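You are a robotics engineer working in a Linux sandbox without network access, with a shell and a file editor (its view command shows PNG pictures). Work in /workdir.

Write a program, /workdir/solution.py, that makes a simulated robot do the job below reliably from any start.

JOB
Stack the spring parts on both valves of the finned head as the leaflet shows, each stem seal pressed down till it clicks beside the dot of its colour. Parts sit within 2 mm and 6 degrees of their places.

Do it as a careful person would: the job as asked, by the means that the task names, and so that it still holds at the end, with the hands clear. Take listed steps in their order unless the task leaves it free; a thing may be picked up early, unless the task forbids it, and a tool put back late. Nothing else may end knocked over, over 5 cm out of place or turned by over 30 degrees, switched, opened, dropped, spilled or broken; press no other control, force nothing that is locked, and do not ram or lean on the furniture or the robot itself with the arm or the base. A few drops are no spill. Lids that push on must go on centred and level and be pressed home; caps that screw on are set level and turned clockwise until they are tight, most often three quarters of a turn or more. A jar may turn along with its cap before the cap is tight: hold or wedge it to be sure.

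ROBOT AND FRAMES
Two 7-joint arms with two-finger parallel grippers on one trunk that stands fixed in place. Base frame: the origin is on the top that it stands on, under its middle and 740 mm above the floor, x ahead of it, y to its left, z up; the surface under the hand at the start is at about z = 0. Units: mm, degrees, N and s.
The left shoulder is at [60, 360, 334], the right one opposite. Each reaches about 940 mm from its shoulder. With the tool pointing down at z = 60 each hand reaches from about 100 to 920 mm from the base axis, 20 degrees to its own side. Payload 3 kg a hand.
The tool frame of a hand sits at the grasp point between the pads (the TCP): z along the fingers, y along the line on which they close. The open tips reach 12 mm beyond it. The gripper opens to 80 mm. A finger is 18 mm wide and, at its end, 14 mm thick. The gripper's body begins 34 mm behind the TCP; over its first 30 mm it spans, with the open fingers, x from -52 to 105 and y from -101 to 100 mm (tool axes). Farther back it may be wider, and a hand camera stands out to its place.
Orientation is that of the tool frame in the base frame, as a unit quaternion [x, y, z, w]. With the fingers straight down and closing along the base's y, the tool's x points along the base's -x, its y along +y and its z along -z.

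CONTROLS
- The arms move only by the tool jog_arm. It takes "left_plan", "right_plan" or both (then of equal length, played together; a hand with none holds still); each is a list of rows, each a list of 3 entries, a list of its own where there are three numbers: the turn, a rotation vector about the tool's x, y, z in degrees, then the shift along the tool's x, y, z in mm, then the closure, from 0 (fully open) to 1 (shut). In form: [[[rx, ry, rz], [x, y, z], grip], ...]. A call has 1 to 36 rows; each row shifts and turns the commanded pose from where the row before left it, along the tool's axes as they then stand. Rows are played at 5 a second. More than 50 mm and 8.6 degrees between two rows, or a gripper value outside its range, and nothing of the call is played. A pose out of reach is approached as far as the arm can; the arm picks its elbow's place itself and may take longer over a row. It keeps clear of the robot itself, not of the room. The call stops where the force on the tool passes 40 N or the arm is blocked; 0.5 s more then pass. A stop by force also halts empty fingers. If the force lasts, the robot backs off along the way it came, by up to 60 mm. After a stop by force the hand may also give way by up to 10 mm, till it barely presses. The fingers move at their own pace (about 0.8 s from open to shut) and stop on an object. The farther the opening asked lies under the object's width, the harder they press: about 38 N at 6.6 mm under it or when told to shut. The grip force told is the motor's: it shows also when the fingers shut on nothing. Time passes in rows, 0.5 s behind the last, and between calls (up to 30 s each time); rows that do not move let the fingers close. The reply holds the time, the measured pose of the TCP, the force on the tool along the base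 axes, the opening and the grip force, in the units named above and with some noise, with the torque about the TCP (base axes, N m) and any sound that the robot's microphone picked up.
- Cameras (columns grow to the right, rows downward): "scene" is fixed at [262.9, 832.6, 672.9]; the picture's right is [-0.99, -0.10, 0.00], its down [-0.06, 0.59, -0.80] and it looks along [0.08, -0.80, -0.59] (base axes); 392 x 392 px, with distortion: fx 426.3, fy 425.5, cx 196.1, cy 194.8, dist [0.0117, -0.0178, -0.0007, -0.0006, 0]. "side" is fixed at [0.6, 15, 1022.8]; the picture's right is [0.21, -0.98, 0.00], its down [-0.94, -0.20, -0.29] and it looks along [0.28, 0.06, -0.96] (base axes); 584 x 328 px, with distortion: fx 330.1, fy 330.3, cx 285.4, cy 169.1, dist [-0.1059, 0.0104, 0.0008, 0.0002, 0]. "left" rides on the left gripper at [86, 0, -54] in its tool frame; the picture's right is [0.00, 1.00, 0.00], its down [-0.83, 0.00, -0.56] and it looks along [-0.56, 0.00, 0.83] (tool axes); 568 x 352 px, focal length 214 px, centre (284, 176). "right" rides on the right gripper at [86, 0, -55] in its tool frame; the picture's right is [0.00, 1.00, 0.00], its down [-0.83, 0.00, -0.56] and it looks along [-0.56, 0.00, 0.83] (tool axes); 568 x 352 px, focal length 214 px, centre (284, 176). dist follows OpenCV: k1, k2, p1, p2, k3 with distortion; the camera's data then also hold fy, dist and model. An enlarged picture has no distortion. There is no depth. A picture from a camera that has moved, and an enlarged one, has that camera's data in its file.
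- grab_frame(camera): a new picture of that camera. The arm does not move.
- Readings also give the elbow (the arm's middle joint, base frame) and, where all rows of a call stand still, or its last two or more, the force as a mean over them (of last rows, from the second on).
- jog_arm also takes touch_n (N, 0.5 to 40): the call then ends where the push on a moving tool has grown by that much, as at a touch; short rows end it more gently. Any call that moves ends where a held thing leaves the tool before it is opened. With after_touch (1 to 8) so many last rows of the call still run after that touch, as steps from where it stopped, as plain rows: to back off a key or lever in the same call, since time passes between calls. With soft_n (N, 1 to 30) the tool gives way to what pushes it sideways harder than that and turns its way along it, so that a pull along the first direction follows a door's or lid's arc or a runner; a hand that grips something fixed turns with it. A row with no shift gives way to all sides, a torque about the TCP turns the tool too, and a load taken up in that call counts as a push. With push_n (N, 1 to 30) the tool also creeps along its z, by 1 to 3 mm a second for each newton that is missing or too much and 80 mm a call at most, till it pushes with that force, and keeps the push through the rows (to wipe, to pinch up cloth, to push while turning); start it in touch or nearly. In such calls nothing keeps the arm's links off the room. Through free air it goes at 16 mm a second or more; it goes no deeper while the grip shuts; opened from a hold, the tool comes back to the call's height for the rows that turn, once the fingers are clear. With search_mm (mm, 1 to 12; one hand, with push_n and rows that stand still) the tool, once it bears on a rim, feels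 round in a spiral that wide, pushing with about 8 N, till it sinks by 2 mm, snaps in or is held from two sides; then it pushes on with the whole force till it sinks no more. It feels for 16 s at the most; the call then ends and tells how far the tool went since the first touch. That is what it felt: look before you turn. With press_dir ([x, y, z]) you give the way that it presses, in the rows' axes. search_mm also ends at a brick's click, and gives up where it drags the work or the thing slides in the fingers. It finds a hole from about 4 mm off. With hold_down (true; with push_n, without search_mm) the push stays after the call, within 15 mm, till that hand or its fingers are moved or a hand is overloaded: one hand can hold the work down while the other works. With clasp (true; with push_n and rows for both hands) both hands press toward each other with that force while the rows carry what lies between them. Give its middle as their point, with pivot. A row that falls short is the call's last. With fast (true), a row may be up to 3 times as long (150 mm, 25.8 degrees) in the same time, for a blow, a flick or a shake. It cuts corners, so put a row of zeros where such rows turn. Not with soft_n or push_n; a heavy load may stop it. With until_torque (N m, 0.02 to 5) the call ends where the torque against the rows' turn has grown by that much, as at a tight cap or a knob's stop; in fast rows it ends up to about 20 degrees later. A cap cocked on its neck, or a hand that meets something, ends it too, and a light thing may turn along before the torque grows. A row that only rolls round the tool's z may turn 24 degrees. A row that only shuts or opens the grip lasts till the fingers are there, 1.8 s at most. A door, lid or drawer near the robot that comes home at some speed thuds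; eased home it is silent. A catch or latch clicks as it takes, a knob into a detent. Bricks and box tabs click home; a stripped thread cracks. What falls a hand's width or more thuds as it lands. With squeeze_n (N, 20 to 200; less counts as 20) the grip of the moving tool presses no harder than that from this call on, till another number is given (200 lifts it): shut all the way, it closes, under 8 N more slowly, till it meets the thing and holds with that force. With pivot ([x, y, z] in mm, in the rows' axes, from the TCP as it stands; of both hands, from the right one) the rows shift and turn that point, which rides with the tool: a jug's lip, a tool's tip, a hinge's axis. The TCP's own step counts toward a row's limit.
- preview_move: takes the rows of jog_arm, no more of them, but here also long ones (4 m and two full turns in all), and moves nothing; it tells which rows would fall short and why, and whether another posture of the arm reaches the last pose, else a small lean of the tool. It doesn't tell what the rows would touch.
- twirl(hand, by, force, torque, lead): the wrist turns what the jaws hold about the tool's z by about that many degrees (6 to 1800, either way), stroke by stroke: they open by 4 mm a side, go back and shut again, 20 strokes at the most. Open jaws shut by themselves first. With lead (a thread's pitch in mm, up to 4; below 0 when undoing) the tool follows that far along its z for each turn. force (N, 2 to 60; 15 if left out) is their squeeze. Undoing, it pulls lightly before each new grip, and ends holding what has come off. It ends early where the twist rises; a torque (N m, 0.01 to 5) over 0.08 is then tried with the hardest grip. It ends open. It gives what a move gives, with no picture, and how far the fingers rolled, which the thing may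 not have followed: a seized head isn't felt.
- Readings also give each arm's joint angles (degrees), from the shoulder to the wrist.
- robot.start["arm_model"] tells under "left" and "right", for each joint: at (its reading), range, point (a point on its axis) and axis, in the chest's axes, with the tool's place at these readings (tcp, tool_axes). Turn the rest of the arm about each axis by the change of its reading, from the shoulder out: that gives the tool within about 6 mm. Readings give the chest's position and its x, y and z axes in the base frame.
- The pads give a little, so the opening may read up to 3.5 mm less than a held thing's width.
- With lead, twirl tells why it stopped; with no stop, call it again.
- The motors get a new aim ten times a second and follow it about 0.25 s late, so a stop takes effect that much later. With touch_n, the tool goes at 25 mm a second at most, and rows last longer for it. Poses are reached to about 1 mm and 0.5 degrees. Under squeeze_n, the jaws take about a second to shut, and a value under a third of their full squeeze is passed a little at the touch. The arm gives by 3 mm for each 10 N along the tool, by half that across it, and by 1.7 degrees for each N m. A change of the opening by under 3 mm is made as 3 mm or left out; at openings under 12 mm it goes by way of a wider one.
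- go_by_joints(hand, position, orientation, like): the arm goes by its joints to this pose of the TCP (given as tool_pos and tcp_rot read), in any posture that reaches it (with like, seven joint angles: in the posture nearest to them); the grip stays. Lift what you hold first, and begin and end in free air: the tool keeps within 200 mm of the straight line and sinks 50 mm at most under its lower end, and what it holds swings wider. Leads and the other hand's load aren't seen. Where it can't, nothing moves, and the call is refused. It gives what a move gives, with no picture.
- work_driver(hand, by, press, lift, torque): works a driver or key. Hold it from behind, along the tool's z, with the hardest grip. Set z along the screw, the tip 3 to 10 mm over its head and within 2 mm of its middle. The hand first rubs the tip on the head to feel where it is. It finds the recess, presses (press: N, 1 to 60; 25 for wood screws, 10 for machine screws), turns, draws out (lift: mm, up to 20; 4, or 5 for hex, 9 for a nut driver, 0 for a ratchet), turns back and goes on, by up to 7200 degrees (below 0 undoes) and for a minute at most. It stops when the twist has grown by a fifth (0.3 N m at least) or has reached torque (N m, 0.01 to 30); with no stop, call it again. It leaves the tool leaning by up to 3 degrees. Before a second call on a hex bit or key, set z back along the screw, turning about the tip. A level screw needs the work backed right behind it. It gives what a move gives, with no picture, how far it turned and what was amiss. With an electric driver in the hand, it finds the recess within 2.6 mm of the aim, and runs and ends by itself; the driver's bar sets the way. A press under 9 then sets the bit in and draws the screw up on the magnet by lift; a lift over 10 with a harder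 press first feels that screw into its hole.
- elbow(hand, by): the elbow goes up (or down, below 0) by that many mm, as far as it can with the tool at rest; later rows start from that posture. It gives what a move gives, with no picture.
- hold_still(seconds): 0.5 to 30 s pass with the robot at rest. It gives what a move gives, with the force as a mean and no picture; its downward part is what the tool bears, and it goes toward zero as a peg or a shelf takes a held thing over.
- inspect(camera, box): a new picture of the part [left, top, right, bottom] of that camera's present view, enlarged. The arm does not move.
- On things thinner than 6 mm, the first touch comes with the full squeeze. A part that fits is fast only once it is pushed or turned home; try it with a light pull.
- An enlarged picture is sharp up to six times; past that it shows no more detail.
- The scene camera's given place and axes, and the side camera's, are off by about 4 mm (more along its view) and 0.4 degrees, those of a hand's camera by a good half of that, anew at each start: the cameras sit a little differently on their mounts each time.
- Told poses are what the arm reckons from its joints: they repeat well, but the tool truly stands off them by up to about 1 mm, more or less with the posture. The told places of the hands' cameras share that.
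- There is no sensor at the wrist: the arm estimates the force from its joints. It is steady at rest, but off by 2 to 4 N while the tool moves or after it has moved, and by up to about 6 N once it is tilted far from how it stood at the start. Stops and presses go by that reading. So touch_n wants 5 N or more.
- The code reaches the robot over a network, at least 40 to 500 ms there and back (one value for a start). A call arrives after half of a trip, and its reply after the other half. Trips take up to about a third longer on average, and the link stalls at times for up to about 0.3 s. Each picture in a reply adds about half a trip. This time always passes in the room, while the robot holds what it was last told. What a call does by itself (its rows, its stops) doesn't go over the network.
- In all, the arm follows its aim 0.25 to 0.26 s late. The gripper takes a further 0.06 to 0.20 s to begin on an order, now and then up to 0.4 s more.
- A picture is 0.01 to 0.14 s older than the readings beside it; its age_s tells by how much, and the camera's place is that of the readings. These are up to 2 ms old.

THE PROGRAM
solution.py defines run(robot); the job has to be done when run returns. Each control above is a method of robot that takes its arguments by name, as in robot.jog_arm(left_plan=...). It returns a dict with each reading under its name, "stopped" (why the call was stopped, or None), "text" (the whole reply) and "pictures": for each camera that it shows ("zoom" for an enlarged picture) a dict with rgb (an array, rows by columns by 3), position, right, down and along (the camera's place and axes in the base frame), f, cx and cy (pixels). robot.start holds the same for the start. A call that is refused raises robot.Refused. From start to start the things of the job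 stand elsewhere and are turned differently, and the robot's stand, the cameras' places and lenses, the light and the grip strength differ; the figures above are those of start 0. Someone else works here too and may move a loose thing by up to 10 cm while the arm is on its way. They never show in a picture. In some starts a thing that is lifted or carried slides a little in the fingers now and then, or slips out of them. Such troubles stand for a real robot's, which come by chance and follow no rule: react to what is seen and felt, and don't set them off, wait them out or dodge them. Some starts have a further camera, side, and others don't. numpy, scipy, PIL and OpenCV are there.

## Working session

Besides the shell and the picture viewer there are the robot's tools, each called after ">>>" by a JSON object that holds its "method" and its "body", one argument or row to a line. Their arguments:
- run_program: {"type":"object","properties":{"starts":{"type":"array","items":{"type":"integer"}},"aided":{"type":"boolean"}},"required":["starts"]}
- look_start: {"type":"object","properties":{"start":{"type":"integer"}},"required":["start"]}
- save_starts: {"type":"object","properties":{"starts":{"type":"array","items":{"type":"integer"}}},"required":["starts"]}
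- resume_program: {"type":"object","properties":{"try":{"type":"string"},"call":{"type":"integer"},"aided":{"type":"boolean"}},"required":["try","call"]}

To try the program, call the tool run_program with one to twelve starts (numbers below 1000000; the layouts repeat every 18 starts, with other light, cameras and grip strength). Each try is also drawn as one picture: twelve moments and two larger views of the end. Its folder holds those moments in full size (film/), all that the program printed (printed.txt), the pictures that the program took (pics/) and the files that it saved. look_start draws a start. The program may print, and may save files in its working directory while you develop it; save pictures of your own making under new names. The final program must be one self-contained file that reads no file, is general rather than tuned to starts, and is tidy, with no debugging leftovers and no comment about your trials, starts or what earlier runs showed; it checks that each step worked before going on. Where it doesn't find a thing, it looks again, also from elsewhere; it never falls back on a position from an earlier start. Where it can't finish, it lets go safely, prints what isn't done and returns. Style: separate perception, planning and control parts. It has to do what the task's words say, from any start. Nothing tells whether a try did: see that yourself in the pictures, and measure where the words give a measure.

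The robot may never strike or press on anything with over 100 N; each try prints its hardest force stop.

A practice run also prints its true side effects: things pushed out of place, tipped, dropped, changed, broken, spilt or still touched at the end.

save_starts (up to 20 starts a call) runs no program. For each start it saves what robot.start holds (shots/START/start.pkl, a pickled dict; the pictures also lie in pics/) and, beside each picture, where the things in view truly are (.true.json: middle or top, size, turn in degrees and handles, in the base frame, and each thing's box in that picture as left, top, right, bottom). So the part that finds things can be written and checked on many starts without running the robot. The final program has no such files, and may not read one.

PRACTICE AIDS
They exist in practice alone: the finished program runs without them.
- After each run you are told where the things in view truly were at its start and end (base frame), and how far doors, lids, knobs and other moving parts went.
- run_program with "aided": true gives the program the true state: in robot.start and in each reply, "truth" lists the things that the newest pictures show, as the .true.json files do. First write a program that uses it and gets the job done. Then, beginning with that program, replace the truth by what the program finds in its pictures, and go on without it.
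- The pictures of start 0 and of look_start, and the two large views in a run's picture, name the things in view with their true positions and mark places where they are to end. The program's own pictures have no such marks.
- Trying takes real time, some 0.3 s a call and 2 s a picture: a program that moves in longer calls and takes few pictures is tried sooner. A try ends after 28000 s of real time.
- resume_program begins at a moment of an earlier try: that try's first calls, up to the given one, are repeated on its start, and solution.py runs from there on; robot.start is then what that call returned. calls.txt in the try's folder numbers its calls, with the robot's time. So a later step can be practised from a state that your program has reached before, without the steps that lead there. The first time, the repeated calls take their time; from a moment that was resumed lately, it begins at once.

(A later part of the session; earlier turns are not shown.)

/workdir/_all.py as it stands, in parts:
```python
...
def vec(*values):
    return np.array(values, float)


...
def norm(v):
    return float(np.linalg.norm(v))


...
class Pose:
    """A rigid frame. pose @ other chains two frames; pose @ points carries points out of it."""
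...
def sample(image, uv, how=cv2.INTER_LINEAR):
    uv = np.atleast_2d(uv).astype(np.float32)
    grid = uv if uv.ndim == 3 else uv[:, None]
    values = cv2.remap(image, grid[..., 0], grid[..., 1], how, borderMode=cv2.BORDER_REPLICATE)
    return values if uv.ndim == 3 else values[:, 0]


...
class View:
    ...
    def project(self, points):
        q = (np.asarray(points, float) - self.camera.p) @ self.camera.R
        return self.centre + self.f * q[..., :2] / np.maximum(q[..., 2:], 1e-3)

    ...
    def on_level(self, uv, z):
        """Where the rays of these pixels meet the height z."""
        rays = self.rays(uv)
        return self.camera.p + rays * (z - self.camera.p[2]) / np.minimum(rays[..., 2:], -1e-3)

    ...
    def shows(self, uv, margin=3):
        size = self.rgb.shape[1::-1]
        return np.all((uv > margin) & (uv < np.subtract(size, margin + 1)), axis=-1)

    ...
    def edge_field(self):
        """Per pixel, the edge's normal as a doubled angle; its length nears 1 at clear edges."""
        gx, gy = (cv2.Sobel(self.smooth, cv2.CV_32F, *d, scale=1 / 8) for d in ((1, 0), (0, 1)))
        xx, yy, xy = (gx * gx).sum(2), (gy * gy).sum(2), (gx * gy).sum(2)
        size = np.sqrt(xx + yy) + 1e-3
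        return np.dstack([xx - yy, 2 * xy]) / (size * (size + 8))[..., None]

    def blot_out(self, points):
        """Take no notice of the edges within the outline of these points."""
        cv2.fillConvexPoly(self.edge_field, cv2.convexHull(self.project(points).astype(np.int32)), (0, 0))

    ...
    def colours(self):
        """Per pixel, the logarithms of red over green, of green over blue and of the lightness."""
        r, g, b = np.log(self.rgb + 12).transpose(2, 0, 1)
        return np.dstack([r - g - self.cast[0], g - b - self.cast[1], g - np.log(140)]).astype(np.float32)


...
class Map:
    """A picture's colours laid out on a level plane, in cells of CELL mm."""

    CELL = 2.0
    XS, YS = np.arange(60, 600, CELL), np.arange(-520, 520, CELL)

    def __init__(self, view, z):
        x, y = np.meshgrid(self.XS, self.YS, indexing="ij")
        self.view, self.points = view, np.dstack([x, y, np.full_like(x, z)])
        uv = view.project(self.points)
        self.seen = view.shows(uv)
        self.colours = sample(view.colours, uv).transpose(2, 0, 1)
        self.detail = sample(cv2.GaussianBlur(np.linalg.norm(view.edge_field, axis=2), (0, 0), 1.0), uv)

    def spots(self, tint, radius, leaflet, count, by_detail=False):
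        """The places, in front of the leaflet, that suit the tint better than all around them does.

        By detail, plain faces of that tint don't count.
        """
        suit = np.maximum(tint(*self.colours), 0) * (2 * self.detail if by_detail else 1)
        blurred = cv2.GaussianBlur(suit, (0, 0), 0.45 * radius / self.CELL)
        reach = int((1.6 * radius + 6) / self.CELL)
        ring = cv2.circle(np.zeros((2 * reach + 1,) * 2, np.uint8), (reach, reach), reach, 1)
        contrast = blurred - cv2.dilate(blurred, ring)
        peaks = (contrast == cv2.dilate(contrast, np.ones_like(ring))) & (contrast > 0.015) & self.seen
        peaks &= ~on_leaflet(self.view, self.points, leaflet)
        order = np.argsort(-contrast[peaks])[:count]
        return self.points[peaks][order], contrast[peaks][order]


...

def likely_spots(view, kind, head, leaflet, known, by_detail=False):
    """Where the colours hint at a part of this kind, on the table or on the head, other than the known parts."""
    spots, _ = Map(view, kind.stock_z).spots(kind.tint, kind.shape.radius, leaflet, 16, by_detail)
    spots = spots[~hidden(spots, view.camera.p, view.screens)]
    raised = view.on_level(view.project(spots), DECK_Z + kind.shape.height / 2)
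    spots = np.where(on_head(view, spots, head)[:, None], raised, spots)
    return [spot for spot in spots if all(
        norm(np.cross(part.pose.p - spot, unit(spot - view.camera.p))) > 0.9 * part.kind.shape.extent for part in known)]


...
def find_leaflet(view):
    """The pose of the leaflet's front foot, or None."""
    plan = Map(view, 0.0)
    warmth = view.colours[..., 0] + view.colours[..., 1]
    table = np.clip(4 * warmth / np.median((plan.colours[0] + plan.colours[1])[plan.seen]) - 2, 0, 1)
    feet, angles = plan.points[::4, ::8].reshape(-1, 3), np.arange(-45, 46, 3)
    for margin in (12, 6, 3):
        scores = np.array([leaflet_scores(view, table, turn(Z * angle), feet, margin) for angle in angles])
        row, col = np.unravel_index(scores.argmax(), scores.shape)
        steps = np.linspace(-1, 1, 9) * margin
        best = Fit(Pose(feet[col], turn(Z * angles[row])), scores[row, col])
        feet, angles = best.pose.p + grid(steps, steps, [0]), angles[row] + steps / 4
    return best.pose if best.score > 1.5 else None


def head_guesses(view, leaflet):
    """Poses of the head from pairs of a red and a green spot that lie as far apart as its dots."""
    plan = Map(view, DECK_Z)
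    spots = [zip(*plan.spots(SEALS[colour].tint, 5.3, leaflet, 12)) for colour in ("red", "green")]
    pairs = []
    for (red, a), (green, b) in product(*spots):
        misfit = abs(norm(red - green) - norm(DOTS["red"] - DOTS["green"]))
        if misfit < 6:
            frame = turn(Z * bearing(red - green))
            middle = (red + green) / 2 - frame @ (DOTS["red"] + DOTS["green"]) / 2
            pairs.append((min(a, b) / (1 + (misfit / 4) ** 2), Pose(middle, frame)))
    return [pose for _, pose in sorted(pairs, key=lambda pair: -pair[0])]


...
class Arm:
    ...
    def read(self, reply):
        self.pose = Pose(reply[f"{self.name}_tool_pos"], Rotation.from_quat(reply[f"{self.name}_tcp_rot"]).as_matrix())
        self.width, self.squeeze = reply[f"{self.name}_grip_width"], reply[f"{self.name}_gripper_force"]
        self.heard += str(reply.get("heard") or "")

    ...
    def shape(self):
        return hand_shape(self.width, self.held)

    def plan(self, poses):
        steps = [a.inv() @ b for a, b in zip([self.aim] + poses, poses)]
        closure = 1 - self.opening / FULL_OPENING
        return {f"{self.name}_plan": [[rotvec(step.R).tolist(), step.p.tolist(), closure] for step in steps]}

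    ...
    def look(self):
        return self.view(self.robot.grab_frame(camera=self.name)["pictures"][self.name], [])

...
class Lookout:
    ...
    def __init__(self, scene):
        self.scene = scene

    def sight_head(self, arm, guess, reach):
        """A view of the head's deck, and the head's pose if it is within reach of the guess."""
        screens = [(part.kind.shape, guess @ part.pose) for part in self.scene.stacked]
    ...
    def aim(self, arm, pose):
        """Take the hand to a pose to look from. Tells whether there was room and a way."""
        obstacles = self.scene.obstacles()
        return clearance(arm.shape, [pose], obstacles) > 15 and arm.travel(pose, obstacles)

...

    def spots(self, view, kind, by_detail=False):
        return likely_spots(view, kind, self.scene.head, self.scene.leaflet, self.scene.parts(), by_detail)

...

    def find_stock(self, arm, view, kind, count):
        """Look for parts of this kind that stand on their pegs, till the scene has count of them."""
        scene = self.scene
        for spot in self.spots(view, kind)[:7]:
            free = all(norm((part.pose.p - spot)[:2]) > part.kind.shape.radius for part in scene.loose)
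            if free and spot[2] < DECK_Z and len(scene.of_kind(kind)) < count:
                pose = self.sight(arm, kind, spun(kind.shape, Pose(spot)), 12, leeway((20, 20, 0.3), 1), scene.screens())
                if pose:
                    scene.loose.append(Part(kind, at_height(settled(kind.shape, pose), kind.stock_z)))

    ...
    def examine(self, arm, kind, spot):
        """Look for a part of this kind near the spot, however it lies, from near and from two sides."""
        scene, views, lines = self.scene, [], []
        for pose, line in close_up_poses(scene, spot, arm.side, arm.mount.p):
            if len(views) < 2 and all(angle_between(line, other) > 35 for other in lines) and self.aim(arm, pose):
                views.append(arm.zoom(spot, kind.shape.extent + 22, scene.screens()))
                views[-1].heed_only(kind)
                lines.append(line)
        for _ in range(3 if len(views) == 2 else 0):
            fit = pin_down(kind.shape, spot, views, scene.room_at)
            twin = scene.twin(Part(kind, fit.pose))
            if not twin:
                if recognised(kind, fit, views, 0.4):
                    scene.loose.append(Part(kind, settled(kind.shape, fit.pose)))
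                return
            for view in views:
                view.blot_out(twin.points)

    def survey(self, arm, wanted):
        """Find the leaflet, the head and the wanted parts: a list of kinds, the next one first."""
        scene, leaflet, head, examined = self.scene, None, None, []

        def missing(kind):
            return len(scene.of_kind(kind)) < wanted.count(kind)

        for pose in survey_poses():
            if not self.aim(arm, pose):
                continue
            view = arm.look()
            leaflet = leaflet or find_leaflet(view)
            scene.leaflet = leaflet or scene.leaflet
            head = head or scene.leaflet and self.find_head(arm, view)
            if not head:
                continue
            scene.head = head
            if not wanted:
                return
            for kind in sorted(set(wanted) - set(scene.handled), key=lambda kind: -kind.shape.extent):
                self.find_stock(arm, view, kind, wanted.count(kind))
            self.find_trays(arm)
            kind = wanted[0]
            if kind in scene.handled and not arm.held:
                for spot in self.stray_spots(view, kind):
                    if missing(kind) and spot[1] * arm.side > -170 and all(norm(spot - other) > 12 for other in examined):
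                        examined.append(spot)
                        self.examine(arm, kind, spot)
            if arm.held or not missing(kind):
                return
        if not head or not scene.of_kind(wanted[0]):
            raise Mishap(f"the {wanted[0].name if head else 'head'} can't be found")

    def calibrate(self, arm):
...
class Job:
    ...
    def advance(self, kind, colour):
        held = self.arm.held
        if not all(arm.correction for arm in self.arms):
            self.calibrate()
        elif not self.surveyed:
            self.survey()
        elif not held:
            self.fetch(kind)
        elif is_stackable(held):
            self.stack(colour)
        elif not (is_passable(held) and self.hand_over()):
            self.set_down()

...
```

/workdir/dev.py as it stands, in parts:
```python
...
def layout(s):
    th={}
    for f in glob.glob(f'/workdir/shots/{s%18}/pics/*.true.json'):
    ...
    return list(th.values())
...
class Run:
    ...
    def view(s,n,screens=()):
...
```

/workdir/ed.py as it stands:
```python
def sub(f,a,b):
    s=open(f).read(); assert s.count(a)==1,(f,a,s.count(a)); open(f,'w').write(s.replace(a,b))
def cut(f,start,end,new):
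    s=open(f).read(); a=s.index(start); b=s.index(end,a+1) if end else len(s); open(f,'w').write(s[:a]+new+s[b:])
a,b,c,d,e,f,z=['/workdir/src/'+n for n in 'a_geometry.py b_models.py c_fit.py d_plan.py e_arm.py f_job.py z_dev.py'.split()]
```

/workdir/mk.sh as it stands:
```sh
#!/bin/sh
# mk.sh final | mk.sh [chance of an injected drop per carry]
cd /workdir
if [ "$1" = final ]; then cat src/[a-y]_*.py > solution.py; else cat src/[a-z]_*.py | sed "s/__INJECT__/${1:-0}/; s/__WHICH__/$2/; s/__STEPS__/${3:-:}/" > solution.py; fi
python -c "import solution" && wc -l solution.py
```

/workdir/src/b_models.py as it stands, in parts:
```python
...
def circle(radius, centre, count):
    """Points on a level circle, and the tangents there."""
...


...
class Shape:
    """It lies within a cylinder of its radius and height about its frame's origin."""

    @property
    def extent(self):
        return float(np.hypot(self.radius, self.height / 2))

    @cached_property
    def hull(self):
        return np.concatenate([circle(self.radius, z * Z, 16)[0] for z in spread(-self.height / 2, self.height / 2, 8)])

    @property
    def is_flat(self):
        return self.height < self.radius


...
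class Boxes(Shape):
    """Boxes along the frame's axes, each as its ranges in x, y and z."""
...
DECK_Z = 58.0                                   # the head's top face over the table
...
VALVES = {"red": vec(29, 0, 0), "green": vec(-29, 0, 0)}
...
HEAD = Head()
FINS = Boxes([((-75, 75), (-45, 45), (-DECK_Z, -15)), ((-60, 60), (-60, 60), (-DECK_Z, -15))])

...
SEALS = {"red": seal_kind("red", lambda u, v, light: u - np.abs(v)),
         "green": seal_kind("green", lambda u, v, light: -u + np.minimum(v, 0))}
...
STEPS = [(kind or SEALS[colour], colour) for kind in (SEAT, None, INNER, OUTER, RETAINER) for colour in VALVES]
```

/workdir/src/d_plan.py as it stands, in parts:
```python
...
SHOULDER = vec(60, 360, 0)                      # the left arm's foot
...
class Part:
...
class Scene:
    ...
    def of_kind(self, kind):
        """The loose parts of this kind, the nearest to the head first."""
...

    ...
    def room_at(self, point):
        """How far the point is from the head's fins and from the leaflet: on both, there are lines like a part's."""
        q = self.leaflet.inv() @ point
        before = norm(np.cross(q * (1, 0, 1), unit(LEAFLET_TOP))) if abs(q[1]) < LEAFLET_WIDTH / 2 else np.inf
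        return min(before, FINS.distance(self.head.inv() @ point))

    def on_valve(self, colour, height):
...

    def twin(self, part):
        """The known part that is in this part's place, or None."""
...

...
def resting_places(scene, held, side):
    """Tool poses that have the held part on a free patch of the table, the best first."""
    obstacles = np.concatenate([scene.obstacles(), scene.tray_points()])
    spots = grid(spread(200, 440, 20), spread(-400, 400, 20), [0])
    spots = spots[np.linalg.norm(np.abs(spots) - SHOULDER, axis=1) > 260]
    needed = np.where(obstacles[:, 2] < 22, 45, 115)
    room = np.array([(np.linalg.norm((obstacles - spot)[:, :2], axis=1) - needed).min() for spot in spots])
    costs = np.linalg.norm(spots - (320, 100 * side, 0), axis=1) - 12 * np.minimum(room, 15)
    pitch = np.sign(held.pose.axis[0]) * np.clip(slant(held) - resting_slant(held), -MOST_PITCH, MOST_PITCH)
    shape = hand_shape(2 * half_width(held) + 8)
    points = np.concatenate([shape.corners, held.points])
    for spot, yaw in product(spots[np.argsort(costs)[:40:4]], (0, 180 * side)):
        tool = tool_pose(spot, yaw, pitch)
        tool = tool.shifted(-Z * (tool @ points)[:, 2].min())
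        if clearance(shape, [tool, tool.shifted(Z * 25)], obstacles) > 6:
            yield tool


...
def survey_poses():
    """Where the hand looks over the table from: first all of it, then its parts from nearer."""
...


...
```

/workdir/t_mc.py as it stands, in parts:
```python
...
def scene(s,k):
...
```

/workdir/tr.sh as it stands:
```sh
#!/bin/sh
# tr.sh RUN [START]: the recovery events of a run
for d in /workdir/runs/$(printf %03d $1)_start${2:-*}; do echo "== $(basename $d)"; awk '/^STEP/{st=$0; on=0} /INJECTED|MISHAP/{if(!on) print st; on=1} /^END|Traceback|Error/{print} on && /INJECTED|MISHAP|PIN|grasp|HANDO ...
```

```bash
cd /workdir; for s in 0 4 6 9 12; do ./tr.sh 30 $s | grep -v "PIN.* no" | cut -c1-125; done; grep -H "limit" runs/030_*/trace.txt | cut -c1-150
```

```text
== 030_start0
STEP inner red #191 t [236.8]
 INJECTED DROP #220 4 11 [213.32 -96.92 145.42]
!! MISHAP #222 the inner slipped out of the fingers
 #242 PIN inner OK s 0.42 t 0.46 [ 209.31 -126.5 16.1 ] lean 91.2 px 4.1
 grasp #246 left [ 211.16 -113.49 23.04] yaw -98 tilt 0 open 12 inhand [-13.14 -0. 6.94] slant 89 bite 13.0
 shut #252 20.2 38.4
 HANDOVER #253 inhand [-13.35 -0. 7.29] slant 89 bite 12.8
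 shut #266 20.4 37.9
 handed #269 inhand [ 0.68 0. 13.73] slant 1 bite 15.8
 #274 held s 0.58 [ 0.85 0.03 14.16] tilt [0.15 0.32] kept [ 0.85 0.03 14.16]
 #278 right {'touch_n': 14} [165.1, 34.3, 94.6] F [-1.9, -0.1, 0.9] w 20.4 37.8 
STEP inner green #283 t [382.5]
 INJECTED DROP #312 2 11 [ 285.4 -148.2 145.09]
!! MISHAP #314 the inner slipped out of the fingers
 #334 PIN inner OK s 0.35 t 0.46 [ 281.28 -123.43 14.24] lean 76.4 px 4.2
 grasp #338 left [ 281.39 -122.13 23.48] yaw -84 tilt 32 open 12 inhand [-6. 0. 7.15] slant 44 bite 8.5
 shut #344 20.3 38.5
 SETDOWN #345 inhand [-5.85 -0. 7.67] slant 44 bite 8.0
 #371 PIN inner OK s 0.44 t 0.46 [ 396.73 -237.3 11.14] lean 89.8 px 3.9
 grasp #375 left [ 409.72 -237.91 13.01] yaw -183 tilt 0 open 12 inhand [-13. -0. 1.87] slant 90 bite 13.0
 shut #381 20.2 38.2
 HANDOVER #382 inhand [-13.33 0. 1.89] slant 90 bite 12.8
 shut #395 20.6 37.6
 handed #398 inhand [ 0.34 -0. 13.69] slant 0 bite 15.8
 #403 held s 0.56 [ 0.26 0.22 16.09] tilt [0.14 0.39] kept [ 0.26 0.22 16.09]
 #408 held s 0.55 [ 0.19 -0.22 16.02] tilt [0.32 0.26] kept [ 0.19 -0.22 16.02]
 #412 right {'touch_n': 14} [221.4, 16.9, 96.8] F [-0.4, 0.4, 0.8] w 20.4 38.0 
STEP outer red #417 t [593.1]
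 INJECTED DROP #446 7 14 [195.35 -98.25 150.45]
!! MISHAP #448 the outer slipped out of the fingers
 #476 PIN outer OK s 0.70 t 0.46 [158.4 -92.89 15.45] lean 90.0 px 3.5
 grasp #480 left [158.46 -92.99 15.69] yaw -60 tilt 24 open 32 inhand [0. 0. 0.27] slant 75 bite 30.2 ASKEW
 shut #486 47.7 37.5
 SETDOWN #487 inhand [-0.17 0. -0.14] slant 76 bite 30.2 ASKEW
 #513 PIN outer OK s 0.65 t 0.45 [ 423.76 -240.77 15.42] lean 90.0 px 3.7
 grasp #517 left [ 276.48 -218.09 37. ] yaw -105 tilt 0 open 12 inhand [ 0. 0. 12.] slant 0 bite 19.0
 shut #523 29.3 37.6
 #529 held s 0.74 [-0.02 0.23 10.91] tilt [ 0.02 -0.25] kept [-0.02 0.23 10.91]
 #533 left {'touch_n': 14} [164.4, 35.3, 91.7] F [0.4, 0.2, 0.0] w 29.3 37.6 
END real 847 s cpu 130 s #632
== 030_start4
STEP outer green #284 t [343.3]
 INJECTED DROP #297 9 16 [ 287.41 -135.91 150.43]
!! MISHAP #299 the outer slipped out of the fingers
 #326 PIN outer OK s 0.68 t 0.45 [ 342.17 -142.89 15.06] lean 90.1 px 3.5
 grasp #330 left [ 342.17 -142.89 15.06] yaw -75 tilt 8 open 29 inhand [0. 0. 0.] slant 87 bite 40.0 ASKEW
 shut #336 39.2 38.8
 SETDOWN #337 inhand [ 0.17 -0. 0.25] slant 87 bite 40.0 ASKEW
 #362 PIN outer OK s 0.69 t 0.45 [ 436.72 -259.95 15.39] lean 89.9 px 3.7
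 grasp #366 left [ 436.32 -246.93 15.45] yaw -88 tilt 0 open 12 inhand [-13.03 0. 0.06] slant 90 bite 15.5
 shut #372 28.8 39.4
 HANDOVER #373 inhand [-13.05 -0. 0.31] slant 90 bite 15.5
 shut #385 29.6 39.1
 handed #388 inhand [ 0.46 0. 12.92] slant 1 bite 19.0
 #393 held s 0.76 [ 0.26 0.21 12.46] tilt [-0.32 0.3 ] kept [ 0.26 0.21 12.46]
 #397 right {'touch_n': 14} [232.6, -3.5, 93.3] F [1.3, -1.7, 1.4] w 29.6 38.8 
END real 560 s cpu 79 s #456
== 030_start6
STEP inner red #192 t [263.6]
 INJECTED DROP #220 1 14 [ 274.6 -275.2 125.43]
!! MISHAP #222 the inner slipped out of the fingers
 #242 PIN inner OK s 0.62 t 0.42 [ 274.79 -274.74 22.77] lean 1.5 px 4.1
 grasp #246 left [ 274.79 -274.74 32.77] yaw -150 tilt 0 open 12 inhand [ 0. 0. 10.] slant 0 bite 19.2
 shut #252 21.2 41.1
 #258 held s 0.45 [ 0.16 -0.06 11.73] tilt [0.21 0.31] kept [ 0.16 -0.06 11.73]
 #263 held s 0.48 [ 0.17 -0.29 12.36] tilt [-0.12 0.59] kept [ 0.17 -0.29 12.36]
 #267 left {'touch_n': 14} [307.4, -14.5, 92.4] F [-1.1, -0.5, 1.5] w 21.2 41.0 
STEP inner green #272 t [393.1]
 INJECTED DROP #285 2 13 [ 228.6 -307.2 144.82]
!! MISHAP #287 the inner slipped out of the fingers
 #307 PIN inner OK s 0.35 t 0.43 [ 256.81 -304.31 15.58] lean 87.2 px 4.0
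 grasp #315 left [ 256.81 -304.32 18.13] yaw -175 tilt 0 open 12 inhand [0. 0. 2.55] slant 87 bite 17.2
 shut #321 20.4 41.1
 SETDOWN #322 inhand [-0.03 0. 2.32] slant 87 bite 17.0
!! MISHAP #480 the inner can't be found
 #503 PIN inner OK s 0.44 t 0.41 [378.57 261.38 10.02] lean 85.5 px 4.0
 grasp #507 right [391.57 261.47 13.02] yaw 180 tilt 0 open 12 inhand [-12.99 -0. 3. ] slant 86 bite 13.0
 shut #513 20.0 41.0
 HANDOVER #514 inhand [-13.58 0. 3.52] slant 86 bite 12.5
 shut #526 20.4 40.3
 handed #529 inhand [-0.84 -0. 12.8 ] slant 0 bite 16.8
 #534 held s 0.48 [-0.87 0.1 11.81] tilt [-0.28 -7.98] kept [-0.84 -0. 12.8 ]
 #538 left {'touch_n': 14} [307.1, -72.8, 107.8] F [-0.1, -0.3, 1.3] w 20.4 40.8  changed by as much as was asked; the c
 #539 left {'touch_n': 14} [307.0, -72.6, 107.8] F [-0.5, -0.9, 2.7] w 20.4 41.0  changed by as much as was asked; the c
 #540 left {'push_n': 8, 'search_mm': 2} [309.6, -72.2, 93.5] F [-1.1, -0.6, 1.1] w 20.4 40.4 it sank and bears again, or is 
STEP outer red #545 t [841.6]
 INJECTED DROP #558 4 16 [ 312.96 -283.4 149.41]
!! MISHAP #560 the outer slipped out of the fingers
 #589 PIN outer OK s 0.60 t 0.43 [ 316.18 -302.46 25.97] lean 0.5 px 3.8
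 grasp #593 left [ 316.18 -302.46 37.97] yaw -180 tilt 0 open 12 inhand [ 0. 0. 12.] slant 0 bite 19.2
 shut #599 29.4 40.7
 INJECTED DROP #602 4 15 [ 314.72 -254.2 149.62]
!! MISHAP #604 the outer slipped out of the fingers
 #632 PIN outer OK s 0.65 t 0.45 [ 349.62 -235.85 15.46] lean 90.3 px 3.5
 grasp #636 left [ 338.99 -243.34 15.46] yaw 35 tilt 0 open 12 inhand [-13. -0. -0.] slant 90 bite 15.5
 shut #642 28.6 40.5
 HANDOVER #643 inhand [-12.63 0. -0.05] slant 90 bite 16.0
 shut #655 29.2 40.9
 handed #658 inhand [ 1.13 -0. 12.93] slant 0 bite 19.0
 #663 held s 0.75 [ 0.53 0.1 11.29] tilt [-0.07 -0.33] kept [ 0.53 0.1 11.29]
 #668 held s 0.75 [ 0.14 -0.21 11.45] tilt [ 0.06 -0.27] kept [ 0.14 -0.21 11.45]
 #672 right {'touch_n': 14} [307.1, -13.6, 92.4] F [0.6, -1.4, 1.9] w 29.2 41.0 
END real 1117 s cpu 210 s #788
== 030_start9
STEP inner red #217 t [300.2]
 INJECTED DROP #249 1 12 [ 225. -312.6 125.52]
!! MISHAP #251 the inner slipped out of the fingers
 #271 PIN inner OK s 0.65 t 0.45 [ 225.77 -311.16 23.29] lean 1.3 px 4.0
 grasp #277 left [ 225.77 -311.16 33.29] yaw -135 tilt 0 open 12 inhand [ 0. 0. 10.] slant 0 bite 19.0
 shut #283 20.8 31.4
 INJECTED DROP #286 1 12 [ 226.8 -309.3 125.37]
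!! MISHAP #288 the inner slipped out of the fingers
 #308 PIN inner OK s 0.64 t 0.45 [ 224.99 -310.97 22.53] lean 1.4 px 4.0
 grasp #316 left [ 224.99 -310.97 32.53] yaw -165 tilt 0 open 12 inhand [ 0. 0. 10.] slant 0 bite 19.0
 shut #322 20.8 31.7
 #328 held s 0.52 [-0.04 0.14 10.14] tilt [-0.06 -0.71] kept [-0.04 0.14 10.14]
 #332 left {'touch_n': 14} [143.2, -105.7, 90.7] F [1.0, -0.8, 0.7] w 20.8 31.5 
STEP outer green #418 t [583.0]
 INJECTED DROP #431 2 16 [ 267.1 -389.9 149.28]
!! MISHAP #433 the outer slipped out of the fingers
 #453 PIN outer OK s 0.65 t 0.45 [ 266.94 -390.76 25.34] lean 0.5 px 3.6
 grasp #457 left [ 266.94 -390.76 37.34] yaw -45 tilt 0 open 12 inhand [ 0. 0. 12.] slant 0 bite 19.2
 shut #463 29.4 32.7
 #469 held s 0.71 [ 0.69 -0.61 12.14] tilt [ 0.24 -0.01] kept [ 0.69 -0.61 12.14]
 #473 left {'touch_n': 14} [198.8, -91.7, 93.4] F [0.0, -0.9, 4.5] w 29.4 32.0 
END real 686 s cpu 85 s #548
== 030_start12
STEP red seal red #133 t [146.5]
!! MISHAP #147 the red seal slipped out of the fingers
 #166 PIN red seal OK s 0.68 t 0.64 [326.34 113.89 11.08] lean 0.2 px 5.5
 grasp #170 right [326.34 113.89 19.08] yaw 105 tilt 0 open 12 inhand [0. 0. 8.] slant 0 bite 6.5
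 shut #178 14.0 27.8
 #184 held s 0.68 [ 0.35 -0.2 8.31] tilt [ 0.44 -0.5 ] kept [ 0.35 -0.2 8.31]
 #188 right {'touch_n': 14} [279.5, -105.2, 113.4] F [1.9, -0.4, 2.7] w 14.0 27.0  changed by as much as was asked; the c
 #189 right {'touch_n': 14} [279.4, -105.3, 112.9] F [2.0, -0.3, -0.1] w 14.0 27.1  changed by as much as was asked; the c
 #190 right {'push_n': 25} [278.9, -105.3, 79.7] F [-1.1, -1.4, 6.6] w 14.0 27.1 
 #191 right {'push_n': 28} [278.8, -105.7, 78.6] F [-4.6, -6.5, 25.7] w 14.0 26.5 snap 
STEP inner red #224 t [264.3]
 INJECTED DROP #251 2 12 [ 270.1 -310.4 144.29]
!! MISHAP #253 the inner slipped out of the fingers
 #272 PIN inner OK s 0.62 t 0.45 [ 269.54 -310.45 22.85] lean 1.6 px 4.1
 grasp #276 left [ 269.54 -310.45 32.85] yaw 0 tilt 0 open 12 inhand [ 0. 0. 10.] slant 0 bite 19.0
 shut #282 20.9 31.5
 #288 held s 0.57 [0.65 0.68 9.67] tilt [0.27 0.94] kept [0.65 0.68 9.67]
 #292 left {'touch_n': 14} [275.6, -106.5, 90.6] F [0.2, -0.4, 1.0] w 20.9 31.0 
STEP outer red #322 t [400.0]
 INJECTED DROP #335 3 14 [ 256.72 -352.85 148.37]
!! MISHAP #337 the outer slipped out of the fingers
 #364 PIN outer OK s 0.62 t 0.43 [ 255.48 -347.04 25.47] lean 0.4 px 3.6
 grasp #368 left [ 255.48 -347.04 37.47] yaw 30 tilt 0 open 12 inhand [ 0. 0. 12.] slant 0 bite 19.2
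 shut #374 28.8 31.2
 #380 held s 0.69 [-0.13 0.47 12.75] tilt [0.21 0.44] kept [-0.13 0.47 12.75]
 #384 left {'touch_n': 14} [274.7, -106.0, 93.1] F [-1.0, -0.8, 0.6] w 28.8 31.0 
STEP outer green #389 t [505.1]
 INJECTED DROP #407 0 1 [217.6 -95.01 150.31]
!! MISHAP #409 the outer slipped out of the fingers
 #444 PIN outer OK s 0.59 t 0.44 [217.81 -94.16 80.51] lean 0.3 px 3.6
STEP retainer red #444 t [598.3]
!! MISHAP #470 the retainer slipped out of the fingers
 #489 PIN retainer OK s 0.61 t 0.36 [266.42 164.93 15.77] lean 0.4 px 4.7
 grasp #493 right [266.42 164.93 25.77] yaw 90 tilt 0 open 12 inhand [ 0. 0. 10.] slant 0 bite 2.5
 shut #499 28.1 31.3
 #505 held s 0.73 [-0.16 -0.37 9.76] tilt [ 1.4 -0.19] kept [-0.16 -0.37 9.76]
 #509 right {'touch_n': 14} [275.1, -105.7, 113.2] F [0.3, -0.4, 0.2] w 28.1 30.9 
END real 709 s cpu 133 s #543
runs/030_start12/trace.txt:    #219 right {'push_n': 25} [222.0, -93.3, 78.6] F [0.6, -0.4, 2.3] w 14.0 28.5 snap the force on the tool passed its lim
runs/030_start9/trace.txt:    #212 right {'push_n': 28} [200.3, -91.8, 78.3] F [-1.8, -1.4, 4.5] w 13.9 32.0 snap the force on the tool passed its lim
```

```bash
cd /workdir && awk '/INJECTED/{on=1} on' runs/030_start15/trace.txt | grep -v "tray s\|head OK" | cut -c1-130 | grep -v "PIN.* no s 0.[012]" | head -90
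```

```text
 INJECTED DROP #225 9 12 [309.68 -90.46 146.07]
!! MISHAP #227 the inner spring slipped out of the fingers
 survey left #231
 examine inner spring [ 339.42 -256.25   22.5 ] #239
 examine inner spring [  94.  -146.    22.5] #247
 examine inner spring [301.12 -43.2   86.48] #255
 examine inner spring [358.85 -37.64  86.48] #263
 examine inner spring [322.  150.   22.5] #271
 examine inner spring [274.  144.   22.5] #279
 examine inner spring [328.   98.   22.5] #287
 examine inner spring [ 278.  -162.    22.5] #302
 examine inner spring [ 278.  -184.    22.5] #316
 examine inner spring [ 244.  -184.    22.5] #324
 examine inner spring [ 244.  -364.    22.5] #339
 examine inner spring [190.   78.   22.5] #347
 examine inner spring [60.   4.  22.5] #362
 examine inner spring [ 540.  -520.    22.5] #362
    previews 16 failed 15
 grasp #382 left [ 284.82 -268.8    32.5 ] yaw -90 tilt 0 open 12 inhand [ 0.  0. 10.] slant 0 bite 19.0
   #383 fit inner spring OK s 0.69 t 0.45 [ 283.75 -268.9    22.52] lean 0.6 px 6.3
    shut #388 20.6 40.0
 carry yaw -90 w 20.6 inhand [-0.38  0.    9.58]
    #394 held s 0.55 [-0.22 -0.1  10.24] tilt [-0.13  0.4 ] kept [-0.22 -0.1  10.24]
    #398 left {'touch_n': 14} [301.0, -42.8, 90.6] F [0.5, 0.8, 1.3] w 20.6 40.1  
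   #403 fit inner spring OK s 0.58 t 0.46 [300.93 -42.95  80.07] lean 0.6 px 5.7
STEP inner spring green #403 t [615.0]
!! MISHAP #403 no hand can get at the inner spring
 survey left #407
   #413 fit outer spring OK s 0.71 t 0.40 [ 353.96 -326.45   25.04] lean 0.3 px 3.0
   #414 fit outer spring OK s 0.71 t 0.41 [ 299.13 -338.28   25.03] lean 0.3 px 3.1
   #415 fit spring retainer OK s 0.69 t 0.25 [266.56 204.    15.5 ] lean 0.0 px 3.2
   #416 fit spring retainer no s 0.25 t -0.03 [ 320.2  -119.06   15.5 ] lean 0.1 px 3.0
   #417 fit spring retainer OK s 0.71 t 0.20 [321.83 212.22  15.5 ] lean 0.0 px 3.0
 examine inner spring [301.04 -42.78  80.48] #420
 examine inner spring [ 276.  -174.    22.5] #428
 examine inner spring [359.04 -37.82  86.5 ] #436
 examine inner spring [274.  142.   22.5] #444
 examine inner spring [324.  152.   22.5] #452
 examine inner spring [278.   90.   22.5] #460
 examine inner spring [332.  108.   22.5] #475
 examine inner spring [330.   90.   22.5] #489
 examine inner spring [ 244.  -364.    22.5] #504
 examine inner spring [ 392.  -300.    22.5] #512
 examine inner spring [60.   6.  22.5] #527
 examine inner spring [ 536.  -520.    22.5] #527
!! MISHAP #541 the inner spring can't be found
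    previews 15 failed 14
 survey right #548
 examine inner spring [301.04 -42.78  80.48] #556
 examine inner spring [114.  198.   22.5] #564
 examine inner spring [272.  518.   22.5] #572
 examine inner spring [358.85 -36.68  86.5 ] #593
    previews 22 failed 21
 examine inner spring [272.  144.   22.5] #601
 examine inner spring [322.  154.   22.5] #609
 examine inner spring [280.   92.   22.5] #617
 examine inner spring [116.  212.   22.5] #632
    previews 2 failed 1
    previews 4 failed 3
 examine inner spring [ 278.  -162.    22.5] #644
 examine inner spring [372.58  -6.8   75.5 ] #652
 examine inner spring [328.  110.   22.5] #660
 examine inner spring [458.  326.   22.5] #674
 examine inner spring [334.   98.   22.5] #689
 examine inner spring [60.   4.  22.5] #704
!! MISHAP #704 the inner spring can't be found
 survey left #712
 examine inner spring [301.04 -42.78  80.48] #720
   #728 PIN inner spring OK s 0.37 t 0.47 [297.24 -44.58  49.42] lean 41.9 px 3.6
!! MISHAP #728 no hand can get at the inner spring
 survey left #731
   #737 fit outer spring OK s 0.71 t 0.40 [ 353.75 -326.29   25.02] lean 0.1 px 3.0
   #738 fit outer spring OK s 0.69 t 0.41 [ 299.08 -338.9    25.04] lean 0.4 px 3.2
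   #739 fit spring retainer no s 0.23 t -0.00 [ 320.17 -118.98   15.5 ] lean 0.1 px 3.0
   #740 fit spring retainer OK s 0.68 t 0.28 [266.45 203.99  15.5 ] lean 0.1 px 3.2
   #741 fit spring retainer OK s 0.70 t 0.18 [321.71 212.11  15.5 ] lean 0.0 px 3.0
 examine inner spring [301.04 -42.78  80.48] #744
   #752 PIN inner spring no s 0.34 t -0.11 [299.21 -43.79  55.51] lean 26.4 px 3.7
 examine inner spring [ 278.  -174.    22.5] #752
 examine inner spring [358.95 -37.96  86.52] #760
 examine inner spring [324.  152.   22.5] #768
 examine inner spring [330.   98.   22.5] #776
 examine inner spring [274.  144.   22.5] #784
 examine inner spring [ 246.  -364.    22.5] #812
    previews 10 failed 9
 examine inner spring [60.   4.  22.5] #836
!! MISHAP #836 the inner spring can't be found
 survey right #843
 examine inner spring [301.04 -42.78  80.48] #851
 examine inner spring [114.  198.   22.5] #859
```

```bash
cd /workdir && python - <<'E'
from ed import *
sub(c,'''        self.colours = sample(view.colours, uv).transpose(2, 0, 1)
        self.detail = sample(cv2.GaussianBlur(np.linalg.norm(view.edge_field, axis=2), (0, 0), 1.0), uv)

    def spots(self, tint, radius, leaflet, count, by_detail=False):
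        """The places, in front of the leaflet, that suit the tint better than all around them does.

        By detail, plain faces of that tint don't count.
        """
        suit = np.maximum(tint(*self.colours), 0) * (2 * self.detail if by_detail else 1)
        blurred = cv2.GaussianBlur(suit, (0, 0), 0.45 * radius / self.CELL)
''','''
    def spots(self, cue, radius, leaflet, count):
        """The places, in front of the leaflet, where the cue, an image, is stronger than all around them."""
        blurred = cv2.GaussianBlur(np.maximum(sample(cue, self.uv), 0), (0, 0), 0.45 * radius / self.CELL)
''')
sub(c,'''        uv = view.project(self.points)
        self.seen = view.shows(uv)
''','''        self.uv = view.project(self.points)
        self.seen = view.shows(self.uv)
''')
sub(c,'''"""A picture's colours laid out on a level plane, in cells of CELL mm."""''','''"""A view laid out on a level plane, in cells of CELL mm."""''')
sub(c,'''def likely_spots(view, kind, head, leaflet, known, by_detail=False):
    """Where the colours hint at a part of this kind, on the table or on the head, other than the known parts."""
    spots, _ = Map(view, kind.stock_z).spots(kind.tint, kind.shape.radius, leaflet, 16, by_detail)
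''','''def likely_spots(view, cue, kind, head, leaflet, known):
    """Where the cue hints at a part of this kind, on the table or on the head, other than the known parts."""
    spots, _ = Map(view, kind.stock_z).spots(cue, kind.shape.radius, leaflet, 16)
''')
sub(c,"np.median((plan.colours[0] + plan.colours[1])[plan.seen])","np.median(sample(warmth, plan.uv)[plan.seen])")
sub(c,"plan.spots(SEALS[colour].tint, 5.3, leaflet, 12)","plan.spots(view.likeness(SEALS[colour]), 5.3, leaflet, 12)")
cut(c,"    def blot_out(self, points):","    @cached_property\n    def colours",'''    def blot_out(self, image, points):
        """Blank the image within the outline of these points."""
        outline = cv2.convexHull(self.project(points).astype(np.int32))
        cv2.polylines(cv2.fillConvexPoly(image, outline, 0), [outline], True, 0, 3)

    def heed_only(self, kind):
        """Take no notice of the edges that are far from anything of this kind's colour."""
        suits = cv2.GaussianBlur(self.likeness(kind), (0, 0), 1.5) > kind.least_tint - 0.12
        self.edge_field[cv2.dilate(suits.astype(np.uint8), np.ones((17, 17))) == 0] = 0

    def likeness(self, kind):
        """Per pixel, how well its colour suits this kind."""
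        return kind.tint(*self.colours.transpose(2, 0, 1))

    def detail(self):
        """Per pixel, how much there is of edges around it."""
        return cv2.GaussianBlur(np.linalg.norm(self.edge_field, axis=2), (0, 0), 1.0)

    def change(self, earlier, known):
        """Per pixel, how it differs from an earlier view from about here, but for the known parts and the fingers."""
        pixels = np.dstack(np.meshgrid(*(np.arange(size) for size in self.rgb.shape[1::-1])))
        gaps = self.colours - sample(earlier.colours, earlier.project(self.on_level(pixels, 20)))
        change = np.linalg.norm(cv2.GaussianBlur(gaps - np.median(gaps, (0, 1)), (0, 0), 0.8), axis=2)
        fingers = [pose @ corners for shape, pose in self.screens + earlier.screens for corners in np.split(shape.corners, 2)]
        for points in fingers + [part.points for part in known]:
            self.blot_out(change, points)
        return change

''')
sub(f,"view.blot_out(twin.points)","view.blot_out(view.edge_field, twin.points)")
cut(f,"    def spots(self, view, kind, by_detail=False):","    def find_stock(",'''    def spots(self, view, cue, kind):
        return likely_spots(view, cue, kind, self.scene.head, self.scene.leaflet, self.scene.parts())

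    def stray_spots(self, arm, view, kind):
        """Where a part of this kind may be that has left its peg, the likeliest first."""
        spots, likeness = [self.scene.handled[kind]], view.likeness(kind)
        earlier, parts = self.overviews.get(arm, (None, []))
        if earlier and norm(earlier.camera.p - view.camera.p) < 10:
            spots += self.spots(view, view.change(earlier, parts + self.scene.parts()), kind)[:3]
        spots += self.spots(view, likeness, kind)[:3]
        spots += [self.scene.on_valve(colour, kind.place + 6) for colour in VALVES]
        spots += self.spots(view, 2 * likeness * view.detail(), kind)[:2]
        return [spot for spot in spots if spot[1] * arm.side > -170]

''')
sub(f,"for spot in self.spots(view, kind)[:7]:","for spot in self.spots(view, view.likeness(kind), kind)[:7]:")
sub(f,'''                for spot in self.stray_spots(view, kind):
                    if missing(kind) and spot[1] * arm.side > -170 and all(''','''                for spot in self.stray_spots(arm, view, kind):
                    if missing(kind) and all(''')
sub(f,'''            if arm.held or not missing(kind):
                return
''','''            if arm.held or not missing(kind):
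                if pose is poses[0]:
                    self.overviews[arm] = view, scene.parts()
                return
''')
sub(f,'''        for pose in survey_poses():
            if not self.aim(arm, pose):
''','''        poses = survey_poses()
        for pose in poses:
            if not self.aim(arm, pose):
''')
sub(f,'''        self.scene = scene

    def sight_head''','''        self.scene = scene
        self.overviews = {}                     # for each arm, a view of the table with no part astray, and its parts

    def sight_head''')
sub(b,'''FINS = Boxes([((-75, 75), (-45, 45), (-DECK_Z, -15)), ((-60, 60), (-60, 60), (-DECK_Z, -15))])''',
'''HEAD_BODY = Boxes([((-x, x), (-y, y), (-DECK_Z, top)) for x, y, top in ((75, 45, -15), (60, 60, -15), (55, 36, -4))])''')
sub(d,"FINS.distance","HEAD_BODY.distance")
sub(d,"How far the point is from the head's fins and from the leaflet: on both, there are lines like a part's.","How far the point is from the head and from the leaflet, which both have lines like a part's.")
sub(d,"spots = spots[np.linalg.norm(np.abs(spots) - SHOULDER, axis=1) > 260]","spots = spots[(np.linalg.norm(np.abs(spots) - SHOULDER, axis=1) > 260) & (spots[:, 1] * side > -150)]")
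sub(f,"        elif not self.surveyed:\n","        elif not (self.surveyed and (held or self.scene.of_kind(kind))):\n")
E
cat > t_ch.py <<'E'
from dev import *
import re,sys
K={k.name:k for k,_ in STEPS}
ims=[]
for d in sorted(sum([glob.glob(f'runs/{int(r):03d}_start*') for r in sys.argv[1:]],[])):
    run,s=int(d[5:8]),int(d.split('start')[1]); r=Run(run,s); L=open(d+'/trace.txt').read().split('\n')
    lay=[Part(K[t['name']],Pose(t['centre'])) for t in layout(s) if t['name'] in K]
    grabs=[(i+1,it[1]['camera']) for i,it in enumerate(r.it) if it[0]=='grab_frame']
    for j,l in enumerate(L):
        m=re.match(r'!! MISHAP #(\d+) the (.*) slipped',l)
        if not m: continue
        n,k=int(m[1]),K[m[2]]
        nxt=[g for g in grabs if g[0]>n]
        if not nxt: continue
        g,h=nxt[0]; v=r.view(g)
        ref=[x for x,hh in grabs if hh==h and x<n and norm(r.view(x).camera.p-v.camera.p)<10]
        ref=ref[1] if len(ref)>1 else ref[0]
        e=r.view(ref); lf=find_leaflet(v) or find_leaflet(e)
        hp=[f for f in r.fits if f[1]=='head' and f[0]>g][0]; head=Pose(hp[2],hp[3])
        pin=next((re.search(r'\[(.*)\]',x)[1] for x in L[j:] if 'PIN '+k.name+' OK' in x),None)
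        c=vec(*map(float,pin.split())) if pin else None
        if (run,s)==(30,15): c=vec(311,-112,18)
        st=[Part(kk,Pose(head@(VALVES[col]+kk.place*Z))) for kk,col in STEPS[:[x for x,_ in STEPS].index(k)]]
        ch=v.change(e,lay+st)
        o=[]
        for cue in (ch,v.likeness(k),2*v.likeness(k)*v.detail()):
            sp=likely_spots(v,cue,k,head,lf,[p for p in lay if [x for x,_ in STEPS].index(p.kind)>[x for x,_ in STEPS].index(k)]+st)
            o.append(([i for i,x in enumerate(sp) if c is not None and norm(x-c)<20]+['-'])[0])
        onpeg=c is not None and min(norm(p.pose.p-c) for p in lay)<8
        print(run,s,g,k.name,c,'peg' if onpeg else '',o)
        if o[0]!=0 and not onpeg or s==15:
            im=np.hstack([v.rgb[:,:,::-1],np.dstack([ch*400]*3)]).clip(0,255).astype(np.uint8).copy()
            if c is not None:
                for dx in (0,568): cv2.circle(im,tuple((v.project(c)+(dx,0)).astype(int).tolist()),18,(0,0,255))
            cv2.putText(im,f'{run} {s} {g}',(5,20),0,.6,(0,0,255)); ims.append(im[30:290])
if ims: cv2.imwrite('v/a.png',np.vstack(ims[:7]))
E
python t_ch.py 22 29 30
```

```text
22 5 123 spring seat [272.19 153.9   15.6 ] peg ['-', 0, 1]
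22 5 318 outer spring [ 250.21 -257.83   25.  ] peg ['-', 0, 0]
22 5 411 spring retainer [273.87 245.28  10.01]  [0, 0, 0]
29 1 120 red stem seal [327.81 209.14  15.06] peg ['-', 1, 1]
29 1 190 green stem seal [267.04 189.69  12.48]  [0, 0, 0]
29 11 99 red stem seal [319.82 211.32  14.68] peg ['-', 0, 1]
29 11 139 red stem seal [353.25  -8.17 104.02]  ['-', '-', '-']
29 11 197 red stem seal [454.26 128.1    7.88]  [0, 0, 0]
29 11 756 green stem seal [298.8  -24.82  63.84]  [1, 1, 1]
29 11 804 green stem seal [282.7  110.66   7.73]  [0, 0, 0]
29 13 99 red stem seal [199.56  -3.74  64.35]  [0, 1, 1]
29 13 147 red stem seal [194.84 -16.9   64.21]  [0, 1, 1]
29 13 210 green stem seal [196.84 211.48  10.49]  [0, 1, 1]
29 3 99 red stem seal [356.19 121.71  12.57]  [0, 0, 0]
29 3 160 red stem seal [ 349.05 -104.02  104.06]  ['-', '-', '-']
29 3 279 green stem seal [280.01  82.58  11.37]  [0, 1, 1]
29 4 97 red stem seal [96.48 91.41  5.82]  [0, 0, 0]
29 4 138 red stem seal [265.04  -3.71  65.1 ]  [0, 0, 0]
29 4 304 green stem seal [302.43 106.04   6.16]  [0, 1, 0]
29 8 97 red stem seal [464.67 101.59   7.3 ]  [0, 0, 0]
29 8 260 red stem seal [335.86  27.88   7.57]  [0, 0, 0]
30 0 230 inner spring [ 209.31 -126.5    16.1 ]  [0, 1, 1]
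30 0 322 inner spring [ 281.28 -123.43   14.24]  [0, 0, 2]
30 0 456 outer spring [158.4  -92.89  15.45]  [0, 0, 0]
30 12 155 red stem seal [326.34 113.89  11.08] peg ['-', 1, 1]
30 12 261 inner spring [ 269.54 -310.45   22.85] peg ['-', 0, 3]
30 12 345 outer spring [ 255.48 -347.04   25.47]  [0, 0, 0]
30 12 417 outer spring [217.81 -94.16  80.51]  ['-', '-', '-']
30 12 478 spring retainer [266.42 164.93  15.77] peg ['-', 0, 0]
30 15 235 inner spring [ 311. -112.   18.]  [0, '-', 5]
30 4 307 outer spring [ 342.17 -142.89   15.06]  [0, 0, 0]
30 6 230 inner spring [ 274.79 -274.74   22.77] peg ['-', 1, 0]
30 6 295 inner spring [ 256.81 -304.31   15.58]  [0, 0, 0]
30 6 568 outer spring [ 316.18 -302.46   25.97]  [0, 0, 0]
30 6 612 outer spring [ 349.62 -235.85   15.46]  [0, 0, 0]
30 9 259 inner spring [ 225.77 -311.16   23.29] peg ['-', 0, 1]
30 9 296 inner spring [ 224.99 -310.97   22.53] peg ['-', 1, 4]
30 9 441 outer spring [ 266.94 -390.76   25.34] peg ['-', 0, 0]
```

```bash
cd /workdir && python - <<'E'
from ed import *
sub(f,"view.change(earlier, parts + self.scene.parts()), kind)[:3]","view.change(earlier, parts + self.scene.parts()), kind)[:2]")
E
./mk.sh 1 seat 0:2
```

```text
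1916 solution.py
```

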